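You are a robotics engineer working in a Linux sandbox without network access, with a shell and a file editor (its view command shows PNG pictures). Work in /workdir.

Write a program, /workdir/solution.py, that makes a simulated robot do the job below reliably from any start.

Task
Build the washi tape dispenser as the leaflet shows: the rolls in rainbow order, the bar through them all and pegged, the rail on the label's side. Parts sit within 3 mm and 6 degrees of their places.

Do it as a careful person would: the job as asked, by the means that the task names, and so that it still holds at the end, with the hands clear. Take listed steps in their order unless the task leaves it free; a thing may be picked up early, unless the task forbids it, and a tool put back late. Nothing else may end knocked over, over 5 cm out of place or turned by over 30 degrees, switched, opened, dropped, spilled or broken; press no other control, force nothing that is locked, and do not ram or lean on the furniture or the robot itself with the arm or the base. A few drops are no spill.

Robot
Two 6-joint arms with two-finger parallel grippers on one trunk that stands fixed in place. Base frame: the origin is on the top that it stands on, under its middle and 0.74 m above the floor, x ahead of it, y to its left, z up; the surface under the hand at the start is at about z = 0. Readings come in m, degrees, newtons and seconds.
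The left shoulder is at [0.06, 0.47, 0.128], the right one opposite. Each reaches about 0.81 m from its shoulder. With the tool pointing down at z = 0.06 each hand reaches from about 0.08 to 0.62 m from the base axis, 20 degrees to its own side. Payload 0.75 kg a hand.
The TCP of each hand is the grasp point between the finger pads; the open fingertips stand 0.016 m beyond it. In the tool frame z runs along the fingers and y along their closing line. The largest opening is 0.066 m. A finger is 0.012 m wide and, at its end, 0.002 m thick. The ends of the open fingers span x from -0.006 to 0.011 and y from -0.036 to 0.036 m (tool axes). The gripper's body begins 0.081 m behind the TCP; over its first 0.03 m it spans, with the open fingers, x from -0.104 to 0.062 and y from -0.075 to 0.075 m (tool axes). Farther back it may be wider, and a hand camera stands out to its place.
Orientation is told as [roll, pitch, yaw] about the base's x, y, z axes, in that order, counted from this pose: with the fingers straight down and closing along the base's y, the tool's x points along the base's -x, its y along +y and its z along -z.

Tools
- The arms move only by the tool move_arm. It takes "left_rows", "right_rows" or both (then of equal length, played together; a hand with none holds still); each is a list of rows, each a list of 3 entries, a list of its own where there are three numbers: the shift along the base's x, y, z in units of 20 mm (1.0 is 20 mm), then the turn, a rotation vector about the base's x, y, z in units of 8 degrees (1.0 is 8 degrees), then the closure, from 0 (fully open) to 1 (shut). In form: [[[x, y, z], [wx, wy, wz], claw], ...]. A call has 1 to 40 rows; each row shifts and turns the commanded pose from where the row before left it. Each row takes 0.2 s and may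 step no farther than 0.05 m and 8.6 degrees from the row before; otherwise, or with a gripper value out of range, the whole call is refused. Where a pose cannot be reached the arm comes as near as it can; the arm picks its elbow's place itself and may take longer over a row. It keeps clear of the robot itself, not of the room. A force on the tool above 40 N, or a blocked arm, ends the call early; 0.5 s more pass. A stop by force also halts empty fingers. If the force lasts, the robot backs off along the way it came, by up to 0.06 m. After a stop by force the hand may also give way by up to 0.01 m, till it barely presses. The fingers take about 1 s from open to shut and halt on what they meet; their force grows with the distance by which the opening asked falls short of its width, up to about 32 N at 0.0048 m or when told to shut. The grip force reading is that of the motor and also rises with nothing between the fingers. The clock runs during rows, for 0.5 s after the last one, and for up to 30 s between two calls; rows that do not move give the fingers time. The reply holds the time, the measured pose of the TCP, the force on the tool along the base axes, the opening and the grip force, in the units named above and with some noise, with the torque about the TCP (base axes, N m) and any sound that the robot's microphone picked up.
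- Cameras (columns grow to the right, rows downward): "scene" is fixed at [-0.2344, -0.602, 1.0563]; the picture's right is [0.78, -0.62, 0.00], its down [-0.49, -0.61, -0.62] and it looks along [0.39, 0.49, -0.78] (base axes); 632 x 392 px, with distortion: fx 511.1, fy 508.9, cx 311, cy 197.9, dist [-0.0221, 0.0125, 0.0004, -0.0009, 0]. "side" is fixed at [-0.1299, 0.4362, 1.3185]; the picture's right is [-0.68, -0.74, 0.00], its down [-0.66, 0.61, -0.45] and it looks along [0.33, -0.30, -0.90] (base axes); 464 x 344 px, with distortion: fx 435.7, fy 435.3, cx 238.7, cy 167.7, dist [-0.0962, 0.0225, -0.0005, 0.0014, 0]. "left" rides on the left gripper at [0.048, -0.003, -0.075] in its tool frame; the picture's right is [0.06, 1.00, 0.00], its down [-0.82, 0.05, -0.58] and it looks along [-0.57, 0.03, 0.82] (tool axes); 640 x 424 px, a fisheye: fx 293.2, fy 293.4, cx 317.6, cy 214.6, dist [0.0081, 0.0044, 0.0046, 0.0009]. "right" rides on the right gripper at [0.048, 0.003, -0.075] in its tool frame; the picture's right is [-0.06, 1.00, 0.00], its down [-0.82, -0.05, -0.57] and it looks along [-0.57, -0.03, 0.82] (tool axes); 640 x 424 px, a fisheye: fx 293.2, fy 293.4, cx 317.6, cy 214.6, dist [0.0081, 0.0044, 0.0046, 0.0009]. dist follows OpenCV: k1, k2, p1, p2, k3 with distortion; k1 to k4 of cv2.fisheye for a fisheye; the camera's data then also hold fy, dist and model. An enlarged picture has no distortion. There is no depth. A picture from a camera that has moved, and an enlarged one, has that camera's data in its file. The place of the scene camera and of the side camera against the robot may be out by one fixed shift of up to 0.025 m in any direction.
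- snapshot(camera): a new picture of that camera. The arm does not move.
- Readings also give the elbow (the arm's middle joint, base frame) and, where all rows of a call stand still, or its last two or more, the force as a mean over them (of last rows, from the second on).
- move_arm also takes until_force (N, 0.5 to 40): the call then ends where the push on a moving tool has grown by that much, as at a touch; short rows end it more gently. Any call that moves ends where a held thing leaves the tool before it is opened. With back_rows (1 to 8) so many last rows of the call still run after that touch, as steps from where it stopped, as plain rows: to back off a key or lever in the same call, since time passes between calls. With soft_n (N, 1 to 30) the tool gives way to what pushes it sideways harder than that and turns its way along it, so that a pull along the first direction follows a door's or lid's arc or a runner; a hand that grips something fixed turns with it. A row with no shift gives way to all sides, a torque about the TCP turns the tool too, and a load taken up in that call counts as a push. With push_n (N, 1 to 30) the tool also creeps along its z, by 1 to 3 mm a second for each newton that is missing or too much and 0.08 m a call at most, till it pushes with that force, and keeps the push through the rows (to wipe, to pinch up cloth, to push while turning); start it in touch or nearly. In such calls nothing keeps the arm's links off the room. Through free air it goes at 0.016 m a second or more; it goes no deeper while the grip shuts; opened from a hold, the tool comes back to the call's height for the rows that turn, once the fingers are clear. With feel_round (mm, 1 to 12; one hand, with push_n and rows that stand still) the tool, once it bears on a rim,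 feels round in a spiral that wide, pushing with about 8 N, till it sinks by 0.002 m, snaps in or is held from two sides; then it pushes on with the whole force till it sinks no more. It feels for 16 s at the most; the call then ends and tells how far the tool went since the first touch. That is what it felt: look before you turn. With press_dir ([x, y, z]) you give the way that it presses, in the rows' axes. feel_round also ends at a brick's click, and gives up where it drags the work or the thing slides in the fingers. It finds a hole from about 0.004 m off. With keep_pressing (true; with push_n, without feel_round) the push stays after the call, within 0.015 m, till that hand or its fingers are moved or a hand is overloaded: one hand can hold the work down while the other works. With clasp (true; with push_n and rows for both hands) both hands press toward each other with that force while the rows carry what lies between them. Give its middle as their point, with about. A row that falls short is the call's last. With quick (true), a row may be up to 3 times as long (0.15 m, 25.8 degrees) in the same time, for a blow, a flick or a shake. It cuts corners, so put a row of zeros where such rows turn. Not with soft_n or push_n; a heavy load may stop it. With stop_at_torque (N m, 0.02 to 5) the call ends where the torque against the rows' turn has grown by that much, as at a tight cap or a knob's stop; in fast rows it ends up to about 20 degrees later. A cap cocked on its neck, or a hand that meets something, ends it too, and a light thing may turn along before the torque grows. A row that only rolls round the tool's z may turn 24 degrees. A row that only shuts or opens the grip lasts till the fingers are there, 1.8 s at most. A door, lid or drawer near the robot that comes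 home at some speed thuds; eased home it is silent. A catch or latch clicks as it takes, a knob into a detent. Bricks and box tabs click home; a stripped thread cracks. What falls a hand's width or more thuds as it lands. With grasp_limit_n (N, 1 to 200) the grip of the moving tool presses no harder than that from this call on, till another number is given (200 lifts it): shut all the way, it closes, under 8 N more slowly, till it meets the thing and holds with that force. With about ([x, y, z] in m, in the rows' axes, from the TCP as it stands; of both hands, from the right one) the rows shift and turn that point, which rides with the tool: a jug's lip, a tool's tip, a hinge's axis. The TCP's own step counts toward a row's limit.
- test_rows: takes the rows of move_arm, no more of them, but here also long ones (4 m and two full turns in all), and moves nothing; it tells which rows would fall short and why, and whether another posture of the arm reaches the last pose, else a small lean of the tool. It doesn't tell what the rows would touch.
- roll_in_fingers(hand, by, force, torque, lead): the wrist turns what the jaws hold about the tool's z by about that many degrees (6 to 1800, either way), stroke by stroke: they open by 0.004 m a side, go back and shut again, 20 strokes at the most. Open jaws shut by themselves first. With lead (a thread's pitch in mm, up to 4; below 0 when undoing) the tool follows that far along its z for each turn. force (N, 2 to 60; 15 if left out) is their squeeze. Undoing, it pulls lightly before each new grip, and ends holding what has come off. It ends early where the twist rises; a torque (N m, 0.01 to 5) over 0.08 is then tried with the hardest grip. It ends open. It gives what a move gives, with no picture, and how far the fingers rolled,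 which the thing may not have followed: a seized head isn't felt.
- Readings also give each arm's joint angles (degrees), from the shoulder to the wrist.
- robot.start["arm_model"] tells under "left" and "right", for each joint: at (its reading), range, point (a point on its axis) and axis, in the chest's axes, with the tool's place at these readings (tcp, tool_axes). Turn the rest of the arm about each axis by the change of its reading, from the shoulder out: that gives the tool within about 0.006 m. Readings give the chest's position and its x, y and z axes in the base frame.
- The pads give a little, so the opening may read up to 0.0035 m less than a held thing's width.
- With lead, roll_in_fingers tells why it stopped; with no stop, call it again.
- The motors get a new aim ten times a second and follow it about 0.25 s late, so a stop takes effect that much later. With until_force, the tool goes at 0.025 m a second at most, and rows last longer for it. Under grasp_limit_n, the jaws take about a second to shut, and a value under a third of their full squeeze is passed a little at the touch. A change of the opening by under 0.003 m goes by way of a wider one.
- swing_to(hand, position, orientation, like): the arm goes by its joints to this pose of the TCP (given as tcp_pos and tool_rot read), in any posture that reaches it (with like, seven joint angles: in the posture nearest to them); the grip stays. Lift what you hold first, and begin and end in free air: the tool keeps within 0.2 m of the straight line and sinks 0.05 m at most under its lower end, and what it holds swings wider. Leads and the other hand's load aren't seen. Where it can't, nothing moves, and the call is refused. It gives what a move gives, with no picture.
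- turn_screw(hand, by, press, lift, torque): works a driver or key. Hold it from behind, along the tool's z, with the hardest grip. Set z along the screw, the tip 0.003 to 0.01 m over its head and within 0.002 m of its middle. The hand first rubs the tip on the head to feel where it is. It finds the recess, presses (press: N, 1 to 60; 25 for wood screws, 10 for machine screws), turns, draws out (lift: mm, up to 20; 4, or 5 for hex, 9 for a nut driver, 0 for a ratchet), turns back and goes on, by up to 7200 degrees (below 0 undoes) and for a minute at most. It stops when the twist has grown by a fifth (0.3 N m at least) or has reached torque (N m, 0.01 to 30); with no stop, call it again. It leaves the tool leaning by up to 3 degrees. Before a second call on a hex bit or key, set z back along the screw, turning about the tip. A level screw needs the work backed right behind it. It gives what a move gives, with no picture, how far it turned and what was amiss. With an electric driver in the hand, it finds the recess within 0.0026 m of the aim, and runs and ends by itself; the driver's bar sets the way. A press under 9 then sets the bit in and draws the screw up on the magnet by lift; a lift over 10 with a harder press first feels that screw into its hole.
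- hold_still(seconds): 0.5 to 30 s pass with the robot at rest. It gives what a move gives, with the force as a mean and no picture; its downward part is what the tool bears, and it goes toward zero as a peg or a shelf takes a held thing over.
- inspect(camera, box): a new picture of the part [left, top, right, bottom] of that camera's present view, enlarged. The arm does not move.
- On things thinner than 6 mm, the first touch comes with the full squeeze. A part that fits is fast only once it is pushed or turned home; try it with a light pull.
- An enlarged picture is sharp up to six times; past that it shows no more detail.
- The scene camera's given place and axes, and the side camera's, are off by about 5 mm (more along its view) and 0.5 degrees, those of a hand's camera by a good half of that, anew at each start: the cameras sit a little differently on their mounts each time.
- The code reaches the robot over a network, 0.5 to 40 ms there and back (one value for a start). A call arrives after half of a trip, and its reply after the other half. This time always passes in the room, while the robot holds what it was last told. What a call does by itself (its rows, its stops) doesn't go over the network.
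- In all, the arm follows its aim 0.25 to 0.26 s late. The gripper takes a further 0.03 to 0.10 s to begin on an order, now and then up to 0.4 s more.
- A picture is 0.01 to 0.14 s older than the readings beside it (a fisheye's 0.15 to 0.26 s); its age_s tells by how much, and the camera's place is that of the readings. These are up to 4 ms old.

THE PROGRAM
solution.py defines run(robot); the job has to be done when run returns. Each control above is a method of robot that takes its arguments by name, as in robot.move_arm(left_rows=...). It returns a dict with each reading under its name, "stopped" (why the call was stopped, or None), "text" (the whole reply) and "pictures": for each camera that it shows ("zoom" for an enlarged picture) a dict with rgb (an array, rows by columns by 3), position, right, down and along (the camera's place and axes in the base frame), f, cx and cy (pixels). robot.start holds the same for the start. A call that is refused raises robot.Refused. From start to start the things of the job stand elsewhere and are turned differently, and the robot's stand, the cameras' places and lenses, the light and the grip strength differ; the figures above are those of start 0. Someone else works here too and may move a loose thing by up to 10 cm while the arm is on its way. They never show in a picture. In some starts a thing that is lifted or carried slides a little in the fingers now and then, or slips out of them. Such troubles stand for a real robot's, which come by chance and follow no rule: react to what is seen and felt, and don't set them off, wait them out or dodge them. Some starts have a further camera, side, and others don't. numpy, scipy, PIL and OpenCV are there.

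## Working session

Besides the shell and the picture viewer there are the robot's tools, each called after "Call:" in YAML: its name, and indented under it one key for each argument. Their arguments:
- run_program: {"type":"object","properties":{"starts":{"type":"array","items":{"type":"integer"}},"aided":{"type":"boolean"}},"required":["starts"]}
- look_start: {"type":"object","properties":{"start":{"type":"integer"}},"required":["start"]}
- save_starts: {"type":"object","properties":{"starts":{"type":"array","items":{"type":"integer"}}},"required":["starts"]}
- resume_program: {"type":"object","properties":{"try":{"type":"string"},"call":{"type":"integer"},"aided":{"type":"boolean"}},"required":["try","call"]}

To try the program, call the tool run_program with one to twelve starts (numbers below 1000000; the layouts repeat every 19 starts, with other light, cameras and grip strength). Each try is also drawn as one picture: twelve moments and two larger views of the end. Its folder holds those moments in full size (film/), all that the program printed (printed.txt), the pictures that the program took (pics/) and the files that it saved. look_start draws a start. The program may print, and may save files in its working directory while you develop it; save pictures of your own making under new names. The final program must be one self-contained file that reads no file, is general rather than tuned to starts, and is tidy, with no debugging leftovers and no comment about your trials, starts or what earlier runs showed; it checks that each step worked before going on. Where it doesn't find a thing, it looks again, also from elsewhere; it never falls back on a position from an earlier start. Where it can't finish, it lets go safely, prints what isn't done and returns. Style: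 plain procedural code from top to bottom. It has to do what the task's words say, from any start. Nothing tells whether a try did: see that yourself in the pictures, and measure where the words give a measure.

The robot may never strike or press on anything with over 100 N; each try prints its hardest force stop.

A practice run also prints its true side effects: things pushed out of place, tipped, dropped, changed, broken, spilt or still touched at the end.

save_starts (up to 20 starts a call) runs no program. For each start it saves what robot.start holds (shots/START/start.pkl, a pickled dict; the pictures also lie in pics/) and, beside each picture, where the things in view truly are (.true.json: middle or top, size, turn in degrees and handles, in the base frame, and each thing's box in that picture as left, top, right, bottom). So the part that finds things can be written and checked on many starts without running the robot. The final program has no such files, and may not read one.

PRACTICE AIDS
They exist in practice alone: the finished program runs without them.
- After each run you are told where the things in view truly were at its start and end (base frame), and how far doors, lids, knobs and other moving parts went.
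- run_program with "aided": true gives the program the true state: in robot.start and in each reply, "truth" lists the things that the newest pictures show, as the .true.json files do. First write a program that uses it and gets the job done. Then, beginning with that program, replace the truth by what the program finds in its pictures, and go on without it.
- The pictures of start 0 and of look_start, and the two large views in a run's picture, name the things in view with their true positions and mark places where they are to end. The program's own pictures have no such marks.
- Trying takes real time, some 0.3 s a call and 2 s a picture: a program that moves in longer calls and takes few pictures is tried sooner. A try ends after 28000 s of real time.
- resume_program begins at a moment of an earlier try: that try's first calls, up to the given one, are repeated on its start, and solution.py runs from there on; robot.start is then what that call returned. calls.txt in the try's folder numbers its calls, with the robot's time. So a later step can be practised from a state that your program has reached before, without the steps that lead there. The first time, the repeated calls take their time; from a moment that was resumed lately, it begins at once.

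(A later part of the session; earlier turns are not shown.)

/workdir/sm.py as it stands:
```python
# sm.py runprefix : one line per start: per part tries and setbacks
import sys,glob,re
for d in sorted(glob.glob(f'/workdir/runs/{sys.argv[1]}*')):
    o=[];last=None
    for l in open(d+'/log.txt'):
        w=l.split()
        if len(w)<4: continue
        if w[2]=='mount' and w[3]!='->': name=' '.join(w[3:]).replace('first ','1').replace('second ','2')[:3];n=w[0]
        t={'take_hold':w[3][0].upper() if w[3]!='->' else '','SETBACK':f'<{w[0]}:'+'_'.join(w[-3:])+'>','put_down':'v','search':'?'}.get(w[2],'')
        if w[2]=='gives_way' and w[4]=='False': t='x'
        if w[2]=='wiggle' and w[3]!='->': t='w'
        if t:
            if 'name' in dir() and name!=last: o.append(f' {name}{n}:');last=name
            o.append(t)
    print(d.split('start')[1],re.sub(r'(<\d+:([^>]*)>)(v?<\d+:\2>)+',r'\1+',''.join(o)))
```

Call:
run_program:
  starts: [39,40,42,43,44,45,46,49,51,52,53,56]
  aided: true

```text
start 39: the program ran to its end; ended at 1377 s after 986 calls; force stops 0; side effects: none; picture: runs/018_start39/film.png
truly, at the start (base frame, m): dispenser base middle [0.303, -0.011, 0.015], turned 89.0 degrees; dotted tape roll middle [0.139, 0.17, 0.029], turned -170.0 degrees; dotted tape roll middle [0.112, 0.318, 0.029], turned -170.0 degrees; dotted tape roll middle [0.156, 0.072, 0.029], turned -170.0 degrees; dotted tape roll middle [0.13, 0.219, 0.029], turned -170.0 degrees; dotted tape roll middle [0.148, 0.121, 0.029], turned -170.0 degrees; dotted tape roll middle [0.121, 0.268, 0.029], turned -170.0 degrees; end cheek middle [0.451, 0.187, 0.035], turned -86.0 degrees; lock peg middle [0.378, -0.046, 0.006], turned 62.0 degrees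; end cheek middle [0.454, 0.132, 0.035], turned -86.0 degrees; lock peg middle [0.354, -0.09, 0.006], turned 158.0 degrees; spindle bar middle [0.157, -0.192, 0.018], turned -105.0 degrees; notched rail middle [0.208, -0.205, 0.016], turned -105.0 degrees; parts holder middle [0.456, 0.112, 0.011], turned -86.0 degrees; roll holder middle [0.133, 0.194, 0.007], turned -80.0 degrees; bar rest middle [0.183, -0.199, 0.007], turned -105.0 degrees
truly, at the end (base frame, m): dispenser base middle [0.303, -0.011, 0.015], turned 89.0 degrees; dotted tape roll middle [0.303, -0.059, 0.033], turned 179.0 degrees; dotted tape roll middle [0.304, -0.04, 0.033], turned 179.0 degrees; dotted tape roll middle [0.303, -0.021, 0.033], turned -2.0 degrees; dotted tape roll middle [0.303, -0.001, 0.033], turned -2.0 degrees; dotted tape roll middle [0.305, 0.018, 0.033], turned 178.0 degrees; dotted tape roll middle [0.305, 0.037, 0.033], turned -2.0 degrees; end cheek middle [0.306, 0.055, 0.037], turned 89.0 degrees; lock peg middle [0.302, -0.093, 0.041], turned 45.0 degrees; end cheek middle [0.302, -0.077, 0.037], turned 89.0 degrees; lock peg middle [0.307, 0.066, 0.041], turned 77.0 degrees; spindle bar middle [0.304, -0.014, 0.038], turned -92.0 degrees; notched rail middle [0.327, -0.012, 0.063], turned -91.0 degrees; bar rest middle [0.183, -0.199, 0.007], turned -105.0 degrees; roll holder middle [0.136, 0.195, 0.007], turned -80.0 degrees
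The dispenser is built.

start 40: the program ran to its end; ended at 1084 s after 784 calls; force stops 0; side effects: none; picture: runs/018_start40/film.png
truly, at the start (base frame, m): dispenser base middle [0.139, 0.013, 0.015], turned 105.0 degrees; dotted tape roll middle [0.227, 0.277, 0.029], turned 168.0 degrees; dotted tape roll middle [0.259, 0.424, 0.029], turned 168.0 degrees; dotted tape roll middle [0.205, 0.179, 0.029], turned 168.0 degrees; dotted tape roll middle [0.237, 0.326, 0.029], turned 168.0 degrees; dotted tape roll middle [0.216, 0.228, 0.029], turned 168.0 degrees; dotted tape roll middle [0.248, 0.375, 0.029], turned 168.0 degrees; end cheek middle [0.358, 0.368, 0.035], turned -81.0 degrees; lock peg middle [0.467, 0.084, 0.006], turned -78.0 degrees; end cheek middle [0.366, 0.314, 0.035], turned -81.0 degrees; lock peg middle [0.483, 0.111, 0.006], turned -16.0 degrees; spindle bar middle [0.339, -0.162, 0.018], turned -84.0 degrees; notched rail middle [0.391, -0.157, 0.016], turned -84.0 degrees; parts holder middle [0.37, 0.294, 0.011], turned -81.0 degrees; roll holder middle [0.231, 0.302, 0.007], turned -102.0 degrees; bar rest middle [0.365, -0.159, 0.007], turned -84.0 degrees
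truly, at the end (base frame, m): dispenser base middle [0.139, 0.013, 0.015], turned 105.0 degrees; dotted tape roll middle [0.15, -0.034, 0.033], turned 15.0 degrees; dotted tape roll middle [0.147, -0.014, 0.033], turned -165.0 degrees; dotted tape roll middle [0.142, 0.005, 0.033], turned -165.0 degrees; dotted tape roll middle [0.137, 0.023, 0.033], turned -165.0 degrees; dotted tape roll middle [0.13, 0.041, 0.033], turned 15.0 degrees; dotted tape roll middle [0.127, 0.06, 0.033], turned -165.0 degrees; end cheek middle [0.156, -0.051, 0.037], turned 105.0 degrees; lock peg middle [0.158, -0.064, 0.041], turned 117.0 degrees; end cheek middle [0.122, 0.077, 0.037], turned 105.0 degrees; lock peg middle [0.12, 0.09, 0.041], turned 24.0 degrees; spindle bar middle [0.139, 0.013, 0.038], turned -76.0 degrees; notched rail middle [0.161, 0.018, 0.063], turned -75.0 degrees; roll holder middle [0.232, 0.302, 0.007], turned -102.0 degrees; parts holder middle [0.37, 0.294, 0.011], turned -81.0 degrees; bar rest middle [0.364, -0.16, 0.007], turned -84.0 degrees
the second peg is not where it was
The dispenser is built.

start 42: the program ran to its end; ended at 356 s after 204 calls; force stops 0; side effects: none; picture: runs/018_start42/film.png
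truly, at the start (base frame, m): dispenser base middle [0.313, -0.224, 0.015], turned -164.0 degrees; dotted tape roll middle [0.178, 0.132, 0.029], turned -166.0 degrees; dotted tape roll middle [0.142, 0.277, 0.029], turned -166.0 degrees; dotted tape roll middle [0.203, 0.035, 0.029], turned -166.0 degrees; dotted tape roll middle [0.166, 0.18, 0.029], turned -166.0 degrees; dotted tape roll middle [0.19, 0.083, 0.029], turned -166.0 degrees; dotted tape roll middle [0.154, 0.229, 0.029], turned -166.0 degrees; end cheek middle [0.291, 0.043, 0.035], turned -86.0 degrees; lock peg middle [0.133, 0.013, 0.006], turned -31.0 degrees; end cheek middle [0.295, -0.011, 0.035], turned -86.0 degrees; lock peg middle [0.152, -0.105, 0.006], turned 71.0 degrees; spindle bar middle [0.213, -0.453, 0.018], turned -58.0 degrees; notched rail middle [0.258, -0.426, 0.016], turned -58.0 degrees; parts holder middle [0.296, -0.031, 0.011], turned -86.0 degrees; roll holder middle [0.171, 0.156, 0.007], turned -76.0 degrees; bar rest middle [0.235, -0.439, 0.007], turned -58.0 degrees
truly, at the end (base frame, m): dispenser base middle [0.313, -0.224, 0.015], turned -164.0 degrees; dotted tape roll middle [0.36, -0.211, 0.033], turned 106.0 degrees; dotted tape roll middle [0.142, 0.278, 0.029], turned -166.0 degrees; dotted tape roll middle [0.203, 0.035, 0.029], turned -166.0 degrees; dotted tape roll middle [0.167, 0.181, 0.029], turned -166.0 degrees; dotted tape roll middle [0.191, 0.084, 0.029], turned -166.0 degrees; dotted tape roll middle [0.154, 0.229, 0.029], turned -166.0 degrees; end cheek middle [0.377, -0.205, 0.037], turned -164.0 degrees; lock peg middle [0.133, 0.013, 0.006], turned -31.0 degrees; end cheek middle [0.25, -0.242, 0.037], turned -164.0 degrees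; lock peg middle [0.152, -0.105, 0.006], turned 71.0 degrees; spindle bar middle [0.213, -0.453, 0.018], turned -58.0 degrees; notched rail middle [0.258, -0.426, 0.016], turned -58.0 degrees; bar rest middle [0.235, -0.439, 0.007], turned -58.0 degrees; roll holder middle [0.172, 0.156, 0.007], turned -76.0 degrees
the left arm fell short of its aim
the left arm fell short of its aim
the left arm fell short of its aim
the left arm fell short of its aim
the left arm fell short of its aim
the left arm fell short of its aim
Not in place: orange roll, yellow roll, green roll, blue roll, violet roll, bar, first peg, second peg, rail

start 43: the program ran to its end; ended at 692 s after 496 calls; force stops 1, the hardest at 40 N; side effects: none; picture: runs/018_start43/film.png
truly, at the start (base frame, m): dispenser base middle [0.226, 0.023, 0.015], turned -160.0 degrees; dotted tape roll middle [0.189, 0.238, 0.029], turned -179.0 degrees; dotted tape roll middle [0.185, 0.388, 0.029], turned -179.0 degrees; dotted tape roll middle [0.191, 0.138, 0.029], turned -179.0 degrees; dotted tape roll middle [0.188, 0.288, 0.029], turned -179.0 degrees; dotted tape roll middle [0.19, 0.188, 0.029], turned -179.0 degrees; dotted tape roll middle [0.186, 0.338, 0.029], turned -179.0 degrees; end cheek middle [0.391, 0.241, 0.035], turned -81.0 degrees; lock peg middle [0.344, -0.065, 0.006], turned -73.0 degrees; end cheek middle [0.4, 0.187, 0.035], turned -81.0 degrees; lock peg middle [0.288, 0.423, 0.006], turned 41.0 degrees; spindle bar middle [0.106, -0.198, 0.018], turned -116.0 degrees; notched rail middle [0.153, -0.221, 0.016], turned -116.0 degrees; parts holder middle [0.403, 0.167, 0.011], turned -81.0 degrees; leaflet middle [0.593, 0.095, 0.133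], turned -96.0 degrees; roll holder middle [0.187, 0.263, 0.007], turned -89.0 degrees
truly, at the end (base frame, m): dispenser base middle [0.235, 0.061, 0.015], turned -135.0 degrees; dotted tape roll middle [0.269, 0.094, 0.033], turned 135.0 degrees; dotted tape roll middle [0.188, 0.383, 0.029], turned 1.0 degrees; dotted tape roll middle [0.195, 0.129, 0.029], turned -8.0 degrees; dotted tape roll middle [0.192, 0.283, 0.029], turned -179.0 degrees; dotted tape roll middle [0.193, 0.18, 0.029], turned 10.0 degrees; dotted tape roll middle [0.189, 0.333, 0.029], turned 1.0 degrees; end cheek middle [0.188, 0.014, 0.037], turned -135.0 degrees; lock peg middle [0.344, -0.065, 0.006], turned -73.0 degrees; end cheek middle [0.281, 0.108, 0.037], turned -135.0 degrees; lock peg middle [0.288, 0.423, 0.006], turned 41.0 degrees; spindle bar middle [0.106, -0.198, 0.018], turned -116.0 degrees; notched rail middle [0.153, -0.221, 0.016], turned -116.0 degrees; roll holder middle [0.191, 0.258, 0.007], turned -89.0 degrees; bar rest middle [0.129, -0.209, 0.007], turned -116.0 degrees; parts holder middle [0.403, 0.167, 0.011], turned -81.0 degrees
stopped in row 5 (left hand): the force on the tool passed its limit at 40 N (the readings are from after the stop)
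a pose was out of reach
a pose was out of reach
a pose was out of reach
a pose was out of reach
a pose was out of reach
a pose was out of reach
Not in place: orange roll, yellow roll, green roll, blue roll, violet roll, bar, first peg, second peg, rail

start 44: the program ran to its end; ended at 856 s after 600 calls; force stops 0; side effects: none; picture: runs/018_start44/film.png
truly, at the start (base frame, m): dispenser base middle [0.434, -0.052, 0.015], turned -93.0 degrees; dotted tape roll middle [0.234, 0.216, 0.029], turned 176.0 degrees; dotted tape roll middle [0.243, 0.366, 0.029], turned 176.0 degrees; dotted tape roll middle [0.227, 0.116, 0.029], turned 176.0 degrees; dotted tape roll middle [0.237, 0.266, 0.029], turned 176.0 degrees; dotted tape roll middle [0.23, 0.166, 0.029], turned 176.0 degrees; dotted tape roll middle [0.24, 0.316, 0.029], turned 176.0 degrees; end cheek middle [0.399, 0.25, 0.035], turned -83.0 degrees; lock peg middle [0.255, -0.133, 0.006], turned 40.0 degrees; end cheek middle [0.405, 0.195, 0.035], turned -83.0 degrees; lock peg middle [0.161, 0.193, 0.006], turned -39.0 degrees; spindle bar middle [0.226, -0.318, 0.018], turned -114.0 degrees; notched rail middle [0.273, -0.339, 0.016], turned -114.0 degrees; parts holder middle [0.408, 0.175, 0.011], turned -83.0 degrees; roll holder middle [0.234, 0.241, 0.007], turned -94.0 degrees; leaflet middle [0.636, -0.115, 0.133], turned -97.0 degrees
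truly, at the end (base frame, m): dispenser base middle [0.433, -0.052, 0.015], turned -93.0 degrees; dotted tape roll middle [0.437, -0.004, 0.033], turned -3.0 degrees; dotted tape roll middle [0.434, -0.023, 0.033], turned -3.0 degrees; dotted tape roll middle [0.434, -0.043, 0.033], turned 177.0 degrees; dotted tape roll middle [0.433, -0.062, 0.033], turned 177.0 degrees; dotted tape roll middle [0.431, -0.081, 0.033], turned -3.0 degrees; dotted tape roll middle [0.429, -0.101, 0.033], turned 177.0 degrees; end cheek middle [0.43, -0.118, 0.037], turned -93.0 degrees; lock peg middle [0.255, -0.133, 0.006], turned 40.0 degrees; end cheek middle [0.437, 0.013, 0.037], turned -93.0 degrees; lock peg middle [0.161, 0.193, 0.006], turned -39.0 degrees; spindle bar middle [0.226, -0.318, 0.018], turned -114.0 degrees; notched rail middle [0.273, -0.339, 0.016], turned -114.0 degrees; bar rest middle [0.249, -0.329, 0.007], turned -114.0 degrees; roll holder middle [0.236, 0.241, 0.007], turned -94.0 degrees; parts holder middle [0.407, 0.177, 0.011], turned -83.0 degrees
a pose was out of reach
a pose was out of reach
a pose was out of reach
a pose was out of reach
a pose was out of reach
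a pose was out of reach
Not in place: bar, first peg, second peg, rail

start 45: the program ran to its end; ended at 1146 s after 846 calls; force stops 0; side effects: none; picture: runs/018_start45/film.png
truly, at the start (base frame, m): dispenser base middle [0.377, -0.155, 0.015], turned -82.0 degrees; dotted tape roll middle [0.255, 0.253, 0.029], turned 179.0 degrees; dotted tape roll middle [0.257, 0.403, 0.029], turned 179.0 degrees; dotted tape roll middle [0.253, 0.153, 0.029], turned 179.0 degrees; dotted tape roll middle [0.255, 0.303, 0.029], turned 179.0 degrees; dotted tape roll middle [0.254, 0.203, 0.029], turned 179.0 degrees; dotted tape roll middle [0.256, 0.353, 0.029], turned 179.0 degrees; end cheek middle [0.406, 0.283, 0.035], turned -108.0 degrees; lock peg middle [0.169, 0.224, 0.006], turned -116.0 degrees; end cheek middle [0.389, 0.23, 0.035], turned -108.0 degrees; lock peg middle [0.387, 0.419, 0.006], turned -48.0 degrees; spindle bar middle [0.14, -0.249, 0.018], turned -63.0 degrees; notched rail middle [0.187, -0.225, 0.016], turned -63.0 degrees; parts holder middle [0.383, 0.211, 0.011], turned -108.0 degrees; roll holder middle [0.254, 0.278, 0.007], turned -91.0 degrees; leaflet middle [0.6, -0.013, 0.133], turned -79.0 degrees
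truly, at the end (base frame, m): dispenser base middle [0.377, -0.155, 0.015], turned -82.0 degrees; dotted tape roll middle [0.37, -0.107, 0.033], turned 8.0 degrees; dotted tape roll middle [0.372, -0.126, 0.033], turned 8.0 degrees; dotted tape roll middle [0.377, -0.145, 0.033], turned -172.0 degrees; dotted tape roll middle [0.38, -0.164, 0.033], turned -172.0 degrees; dotted tape roll middle [0.382, -0.182, 0.033], turned -172.0 degrees; dotted tape roll middle [0.384, -0.202, 0.033], turned 8.0 degrees; end cheek middle [0.368, -0.089, 0.037], turned -82.0 degrees; lock peg middle [0.365, -0.077, 0.041], turned -64.0 degrees; end cheek middle [0.386, -0.22, 0.037], turned -82.0 degrees; lock peg middle [0.388, -0.234, 0.041], turned -70.0 degrees; spindle bar middle [0.377, -0.156, 0.038], turned -82.0 degrees; notched rail middle [0.355, -0.158, 0.063], turned 98.0 degrees; roll holder middle [0.256, 0.278, 0.007], turned -91.0 degrees; bar rest middle [0.163, -0.237, 0.007], turned -63.0 degrees; parts holder middle [0.383, 0.211, 0.011], turned -108.0 degrees
The dispenser is built.

start 46: the program ran to its end; ended at 993 s after 723 calls; force stops 0; side effects: none; picture: runs/018_start46/film.png
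truly, at the start (base frame, m): dispenser base middle [0.144, -0.093, 0.015], turned -179.0 degrees; dotted tape roll middle [0.113, 0.101, 0.029], turned 171.0 degrees; dotted tape roll middle [0.137, 0.249, 0.029], turned 171.0 degrees; dotted tape roll middle [0.097, 0.002, 0.029], turned 171.0 degrees; dotted tape roll middle [0.121, 0.15, 0.029], turned 171.0 degrees; dotted tape roll middle [0.105, 0.051, 0.029], turned 171.0 degrees; dotted tape roll middle [0.129, 0.199, 0.029], turned 171.0 degrees; end cheek middle [0.418, 0.162, 0.035], turned -101.0 degrees; lock peg middle [0.288, 0.416, 0.006], turned -88.0 degrees; end cheek middle [0.408, 0.108, 0.035], turned -101.0 degrees; lock peg middle [0.199, 0.273, 0.006], turned 47.0 degrees; spindle bar middle [0.298, -0.152, 0.018], turned -118.0 degrees; notched rail middle [0.343, -0.176, 0.016], turned -118.0 degrees; bar rest middle [0.32, -0.164, 0.007], turned -118.0 degrees; parts holder middle [0.404, 0.089, 0.011], turned -101.0 degrees; leaflet middle [0.6, -0.02, 0.133], turned -86.0 degrees
truly, at the end (base frame, m): dispenser base middle [0.143, -0.108, 0.015], turned -168.0 degrees; dotted tape roll middle [0.191, -0.099, 0.033], turned 102.0 degrees; dotted tape roll middle [0.172, -0.101, 0.033], turned -78.0 degrees; dotted tape roll middle [0.152, -0.105, 0.033], turned 102.0 degrees; dotted tape roll middle [0.134, -0.111, 0.033], turned 102.0 degrees; dotted tape roll middle [0.115, -0.114, 0.033], turned -78.0 degrees; dotted tape roll middle [0.096, -0.117, 0.033], turned -78.0 degrees; end cheek middle [0.078, -0.122, 0.037], turned -168.0 degrees; lock peg middle [0.22, -0.093, 0.041], turned 24.0 degrees; end cheek middle [0.208, -0.094, 0.037], turned -168.0 degrees; lock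 peg middle [0.065, -0.124, 0.041], turned -157.0 degrees; spindle bar middle [0.143, -0.108, 0.038], turned 11.0 degrees; notched rail middle [0.139, -0.086, 0.063], turned 12.0 degrees; bar rest middle [0.32, -0.165, 0.007], turned -118.0 degrees; roll holder middle [0.117, 0.125, 0.007], turned -100.0 degrees
The dispenser is built.

start 49: the program ran to its end; ended at 1262 s after 901 calls; force stops 0; side effects: none; picture: runs/018_start49/film.png
truly, at the start (base frame, m): dispenser base middle [0.418, -0.257, 0.015], turned -69.0 degrees; dotted tape roll middle [0.154, 0.188, 0.029], turned 165.0 degrees; dotted tape roll middle [0.192, 0.333, 0.029], turned 165.0 degrees; dotted tape roll middle [0.129, 0.091, 0.029], turned 165.0 degrees; dotted tape roll middle [0.167, 0.236, 0.029], turned 165.0 degrees; dotted tape roll middle [0.142, 0.139, 0.029], turned 165.0 degrees; dotted tape roll middle [0.18, 0.285, 0.029], turned 165.0 degrees; end cheek middle [0.359, 0.368, 0.035], turned -89.0 degrees; lock peg middle [0.438, 0.004, 0.006], turned -115.0 degrees; end cheek middle [0.361, 0.313, 0.035], turned -89.0 degrees; lock peg middle [0.425, 0.117, 0.006], turned 175.0 degrees; spindle bar middle [0.149, -0.175, 0.018], turned -85.0 degrees; notched rail middle [0.201, -0.171, 0.016], turned -85.0 degrees; parts holder middle [0.361, 0.293, 0.011], turned -89.0 degrees; bar rest middle [0.175, -0.173, 0.007], turned -85.0 degrees; roll holder middle [0.16, 0.212, 0.007], turned -105.0 degrees
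truly, at the end (base frame, m): dispenser base middle [0.42, -0.254, 0.015], turned -71.0 degrees; dotted tape roll middle [0.403, -0.209, 0.033], turned 19.0 degrees; dotted tape roll middle [0.41, -0.228, 0.033], turned 19.0 degrees; dotted tape roll middle [0.416, -0.245, 0.033], turned -161.0 degrees; dotted tape roll middle [0.424, -0.263, 0.033], turned -161.0 degrees; dotted tape roll middle [0.429, -0.282, 0.033], turned 19.0 degrees; dotted tape roll middle [0.437, -0.299, 0.033], turned -161.0 degrees; end cheek middle [0.398, -0.191, 0.037], turned -71.0 degrees; lock peg middle [0.393, -0.18, 0.041], turned -62.0 degrees; end cheek middle [0.441, -0.316, 0.037], turned -71.0 degrees; lock peg middle [0.445, -0.329, 0.041], turned -35.0 degrees; spindle bar middle [0.419, -0.254, 0.038], turned -71.0 degrees; notched rail middle [0.398, -0.262, 0.063], turned -71.0 degrees; parts holder middle [0.361, 0.293, 0.011], turned -89.0 degrees; roll holder middle [0.162, 0.212, 0.007], turned -105.0 degrees; bar rest middle [0.176, -0.173, 0.007], turned -85.0 degrees
the second peg does not show in the hand
The dispenser is built.

start 51: the program ran to its end; ended at 955 s after 686 calls; force stops 0; side effects: none; picture: runs/018_start51/film.png
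truly, at the start (base frame, m): dispenser base middle [0.208, -0.013, 0.015], turned 169.0 degrees; dotted tape roll middle [0.162, 0.201, 0.029], turned -163.0 degrees; dotted tape roll middle [0.118, 0.344, 0.029], turned -163.0 degrees; dotted tape roll middle [0.191, 0.105, 0.029], turned -163.0 degrees; dotted tape roll middle [0.147, 0.249, 0.029], turned -163.0 degrees; dotted tape roll middle [0.177, 0.153, 0.029], turned -163.0 degrees; dotted tape roll middle [0.133, 0.297, 0.029], turned -163.0 degrees; end cheek middle [0.372, 0.296, 0.035], turned -117.0 degrees; lock peg middle [0.317, 0.008, 0.006], turned 64.0 degrees; end cheek middle [0.347, 0.247, 0.035], turned -117.0 degrees; lock peg middle [0.225, -0.111, 0.006], turned 26.0 degrees; spindle bar middle [0.1, -0.301, 0.018], turned -55.0 degrees; notched rail middle [0.142, -0.271, 0.016], turned -55.0 degrees; parts holder middle [0.338, 0.229, 0.011], turned -117.0 degrees; roll holder middle [0.154, 0.225, 0.007], turned -73.0 degrees; leaflet middle [0.561, 0.019, 0.133], turned -81.0 degrees
truly, at the end (base frame, m): dispenser base middle [0.222, -0.01, 0.015], turned 144.0 degrees; dotted tape roll middle [0.26, -0.039, 0.033], turned 54.0 degrees; dotted tape roll middle [0.245, -0.028, 0.033], turned 54.0 degrees; dotted tape roll middle [0.229, -0.016, 0.033], turned 54.0 degrees; dotted tape roll middle [0.214, -0.004, 0.033], turned 54.0 degrees; dotted tape roll middle [0.2, 0.008, 0.033], turned -126.0 degrees; dotted tape roll middle [0.183, 0.019, 0.033], turned -125.0 degrees; end cheek middle [0.275, -0.049, 0.037], turned 144.0 degrees; lock peg middle [0.285, -0.057, 0.041], turned 158.0 degrees; end cheek middle [0.169, 0.029, 0.037], turned 144.0 degrees; lock peg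 middle [0.158, 0.039, 0.041], turned -142.0 degrees; spindle bar middle [0.221, -0.009, 0.038], turned 143.0 degrees; notched rail middle [0.236, 0.008, 0.063], turned -37.0 degrees; bar rest middle [0.121, -0.286, 0.007], turned -55.0 degrees; parts holder middle [0.338, 0.229, 0.011], turned -117.0 degrees; roll holder middle [0.154, 0.225, 0.007], turned -73.0 degrees
The dispenser is built.

start 52: the program ran to its end; ended at 1206 s after 873 calls; force stops 0; side effects: none; picture: runs/018_start52/film.png
truly, at the start (base frame, m): dispenser base middle [0.391, -0.175, 0.015], turned 85.0 degrees; dotted tape roll middle [0.153, 0.174, 0.029], turned 165.0 degrees; dotted tape roll middle [0.19, 0.32, 0.029], turned 165.0 degrees; dotted tape roll middle [0.127, 0.078, 0.029], turned 165.0 degrees; dotted tape roll middle [0.165, 0.223, 0.029], turned 165.0 degrees; dotted tape roll middle [0.14, 0.126, 0.029], turned 165.0 degrees; dotted tape roll middle [0.178, 0.271, 0.029], turned 165.0 degrees; end cheek middle [0.35, 0.252, 0.035], turned -60.0 degrees; lock peg middle [0.493, 0.276, 0.006], turned 177.0 degrees; end cheek middle [0.378, 0.205, 0.035], turned -60.0 degrees; lock peg middle [0.284, 0.504, 0.006], turned 62.0 degrees; spindle bar middle [0.15, -0.164, 0.018], turned -91.0 degrees; notched rail middle [0.202, -0.164, 0.016], turned -91.0 degrees; parts holder middle [0.388, 0.187, 0.011], turned -60.0 degrees; bar rest middle [0.176, -0.164, 0.007], turned -91.0 degrees; roll holder middle [0.158, 0.199, 0.007], turned -105.0 degrees
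truly, at the end (base frame, m): dispenser base middle [0.391, -0.176, 0.015], turned 85.0 degrees; dotted tape roll middle [0.388, -0.223, 0.033], turned -7.0 degrees; dotted tape roll middle [0.389, -0.205, 0.033], turned 175.0 degrees; dotted tape roll middle [0.389, -0.186, 0.033], turned -5.0 degrees; dotted tape roll middle [0.392, -0.166, 0.033], turned -4.0 degrees; dotted tape roll middle [0.393, -0.147, 0.033], turned -5.0 degrees; dotted tape roll middle [0.396, -0.128, 0.033], turned 175.0 degrees; end cheek middle [0.397, -0.11, 0.037], turned 85.0 degrees; lock peg middle [0.386, -0.255, 0.041], turned -81.0 degrees; end cheek middle [0.386, -0.241, 0.037], turned 85.0 degrees; lock peg middle [0.399, -0.096, 0.041], turned -80.0 degrees; spindle bar middle [0.392, -0.175, 0.038], turned -95.0 degrees; notched rail middle [0.414, -0.178, 0.063], turned -95.0 degrees; roll holder middle [0.159, 0.199, 0.007], turned -105.0 degrees; parts holder middle [0.388, 0.187, 0.011], turned -59.0 degrees; bar rest middle [0.176, -0.165, 0.007], turned -91.0 degrees
The dispenser is built.

start 53: the program ran to its end; ended at 1257 s after 960 calls; force stops 0; side effects: none; picture: runs/018_start53/film.png
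truly, at the start (base frame, m): dispenser base middle [0.341, -0.254, 0.015], turned -119.0 degrees; dotted tape roll middle [0.241, 0.1, 0.029], turned -172.0 degrees; dotted tape roll middle [0.221, 0.249, 0.029], turned -172.0 degrees; dotted tape roll middle [0.254, 0.001, 0.029], turned -172.0 degrees; dotted tape roll middle [0.234, 0.15, 0.029], turned -172.0 degrees; dotted tape roll middle [0.248, 0.05, 0.029], turned -172.0 degrees; dotted tape roll middle [0.227, 0.199, 0.029], turned -172.0 degrees; end cheek middle [0.411, 0.182, 0.035], turned -76.0 degrees; lock peg middle [0.113, 0.1, 0.006], turned 112.0 degrees; end cheek middle [0.424, 0.128, 0.035], turned -76.0 degrees; lock peg middle [0.346, 0.219, 0.006], turned -4.0 degrees; spindle bar middle [0.057, -0.286, 0.018], turned -114.0 degrees; notched rail middle [0.105, -0.307, 0.016], turned -114.0 degrees; parts holder middle [0.429, 0.109, 0.011], turned -76.0 degrees; roll holder middle [0.236, 0.125, 0.007], turned -82.0 degrees; leaflet middle [0.587, -0.24, 0.133], turned -91.0 degrees
truly, at the end (base frame, m): dispenser base middle [0.373, -0.218, 0.015], turned -119.0 degrees; dotted tape roll middle [0.396, -0.176, 0.033], turned 151.0 degrees; dotted tape roll middle [0.386, -0.192, 0.033], turned -29.0 degrees; dotted tape roll middle [0.377, -0.209, 0.033], turned 151.0 degrees; dotted tape roll middle [0.367, -0.226, 0.033], turned 151.0 degrees; dotted tape roll middle [0.358, -0.243, 0.033], turned 151.0 degrees; dotted tape roll middle [0.348, -0.26, 0.033], turned -29.0 degrees; end cheek middle [0.34, -0.276, 0.037], turned -119.0 degrees; lock peg middle [0.332, -0.288, 0.041], turned -108.0 degrees; end cheek middle [0.405, -0.161, 0.037], turned -119.0 degrees; lock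 peg middle [0.41, -0.15, 0.041], turned 59.0 degrees; spindle bar middle [0.372, -0.219, 0.038], turned 61.0 degrees; notched rail middle [0.353, -0.208, 0.063], turned 61.0 degrees; bar rest middle [0.08, -0.296, 0.007], turned -114.0 degrees; roll holder middle [0.238, 0.125, 0.007], turned -83.0 degrees; leaflet middle [0.599, -0.241, 0.133], turned -88.0 degrees
the orange roll is not where it was
the base is not where it was
the rail is not in the right hand
The dispenser is built.

start 56: the program ran to its end; ended at 1091 s after 812 calls; force stops 0; side effects: none; picture: runs/018_start56/film.png
truly, at the start (base frame, m): dispenser base middle [0.322, -0.129, 0.015], turned -90.0 degrees; dotted tape roll middle [0.257, 0.119, 0.029], turned 177.0 degrees; dotted tape roll middle [0.265, 0.269, 0.029], turned 177.0 degrees; dotted tape roll middle [0.251, 0.02, 0.029], turned 177.0 degrees; dotted tape roll middle [0.26, 0.169, 0.029], turned 177.0 degrees; dotted tape roll middle [0.254, 0.069, 0.029], turned 177.0 degrees; dotted tape roll middle [0.262, 0.219, 0.029], turned 177.0 degrees; end cheek middle [0.383, 0.213, 0.035], turned -95.0 degrees; lock peg middle [0.378, 0.0, 0.006], turned 21.0 degrees; end cheek middle [0.378, 0.158, 0.035], turned -95.0 degrees; lock peg middle [0.139, 0.088, 0.006], turned 16.0 degrees; spindle bar middle [0.118, -0.247, 0.018], turned -98.0 degrees; notched rail middle [0.169, -0.254, 0.016], turned -98.0 degrees; parts holder middle [0.376, 0.139, 0.011], turned -95.0 degrees; roll holder middle [0.257, 0.144, 0.007], turned -93.0 degrees; bar rest middle [0.144, -0.251, 0.007], turned -98.0 degrees
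truly, at the end (base frame, m): dispenser base middle [0.329, -0.186, 0.015], turned -90.0 degrees; dotted tape roll middle [0.33, -0.138, 0.033], turned 180.0 degrees; dotted tape roll middle [0.33, -0.157, 0.033], turned 0.0 degrees; dotted tape roll middle [0.33, -0.176, 0.033], turned 179.0 degrees; dotted tape roll middle [0.33, -0.195, 0.033], turned 0.0 degrees; dotted tape roll middle [0.329, -0.214, 0.033], turned 180.0 degrees; dotted tape roll middle [0.329, -0.234, 0.033], turned 1.0 degrees; end cheek middle [0.329, -0.252, 0.037], turned -90.0 degrees; lock peg middle [0.33, -0.106, 0.041], turned 100.0 degrees; end cheek middle [0.329, -0.12, 0.037], turned -90.0 degrees; lock peg middle [0.328, -0.265, 0.041], turned 102.0 degrees; spindle bar middle [0.329, -0.186, 0.038], turned -91.0 degrees; notched rail middle [0.307, -0.186, 0.063], turned -90.0 degrees; bar rest middle [0.145, -0.251, 0.007], turned -98.0 degrees; roll holder middle [0.257, 0.144, 0.007], turned -93.0 degrees; parts holder middle [0.376, 0.138, 0.011], turned -95.0 degrees
the base is not where it was
The dispenser is built.
```

```bash
cd /workdir && wc -l src/*.py && ./py sm.py 018
```

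```text
  173 src/a_geom.py
  105 src/b_parts.py
   83 src/c_arm.py
  135 src/d_belief.py
  185 src/e_vision.py
  269 src/f_find.py
  125 src/g_motion.py
  227 src/h_plan.py
  159 src/i_look.py
  372 src/j_skill.py
  133 src/k_job.py
 1966 total
39  1ch33:LR 2ch107:Lwwx red179:L ora221:L yel271:L gre306:L blu347:L vio383:L bar439:RR 1pe532:LRwwxR 2pe686:Rv?RLLwxwL rai927:Rw
40  1ch33:L 2ch91:Lwwx red182:L ora226:L yel264:L gre309:L blu349:L vio393:L bar444:L 1pe527:R 2pe581:L<594:where_it_was>?LRL rai696:Rwwxw
42  1ch33:Rwwx 2ch102:R red155:R ora191:L<193:of_its_aim>L<195:of_its_aim>L<197:of_its_aim>L<199:of_its_aim>L<201:of_its_aim>L<203:of_its_aim>
43  ora202:L 1ch50:Lwwxwwxwwx<190:after_the_stop)>RLwwxwxwwx 2ch345:L red405:L ora440:L<448:out_of_reach>L<458:out_of_reach>L<467:out_of_reach>L<476:out_of_reach>L<485:out_of_reach>L<494:out_of_reach>
44  ora487:? 1ch58:Lwwx 2ch142:LRw red213:LRww ora284:LR yel345:Rw gre391:L blu435:LR vio491:LR bar557:R<568:out_of_reach>R<574:out_of_reach>R<580:out_of_reach>R<586:out_of_reach>R<592:out_of_reach>R<598:out_of_reach>
45  1ch33:Lw 2ch98:Lv?Rwx red200:LR ora259:?LR yel335:R gre382:L blu430:LR vio495:LR bar569:R 1pe650:L 2pe708:LR rai786:Rw
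46  rai844:R 1ch49:Lw 2ch106:LR red178:R ora220:LR yel280:R gre317:R blu364:R vio418:R bar460:R 1pe536:LR 2pe599:LR rai666:R
49  1ch33:LRwwxw 2ch135:LR red206:LR ora259:LR yel319:R gre370:LR blu426:R vio468:LR bar537:Rwwxwwx 1pe669:Rw 2pe719:LR<775:in_the_hand>v?R rai842:Rw
51  rai899:R 1ch49:L 2ch99:L red148:L ora194:L yel233:L gre268:L blu311:L vio354:L bar405:R 1pe488:R 2pe534:RL rai600:Rwwxww
52  1ch33:LRw 2ch111:LR red190:LR ora256:LR yel318:R gre355:LR blu418:R vio462:LR bar526:RR 1pe627:LR 2pe701:L rai753:Rwwxwwwxww
53  rai871:R 1ch48:R 2ch110:LRwwx red200:R ora247:<253:where_it_was>?LR yel331:R gre375:R blu425:R vio468:LR bar528:R<579:where_it_was>?wx 1pe683:LRLR 2pe784:LR rai864:R<885:the_right_hand>?R
56  1ch33:L 2ch84:LR red153:R ora195:L yel241:R gre281:L blu322:R vio364:L bar417:L<489:where_it_was>?LLLL 1pe636:LR 2pe710:R rai761:Rw
```

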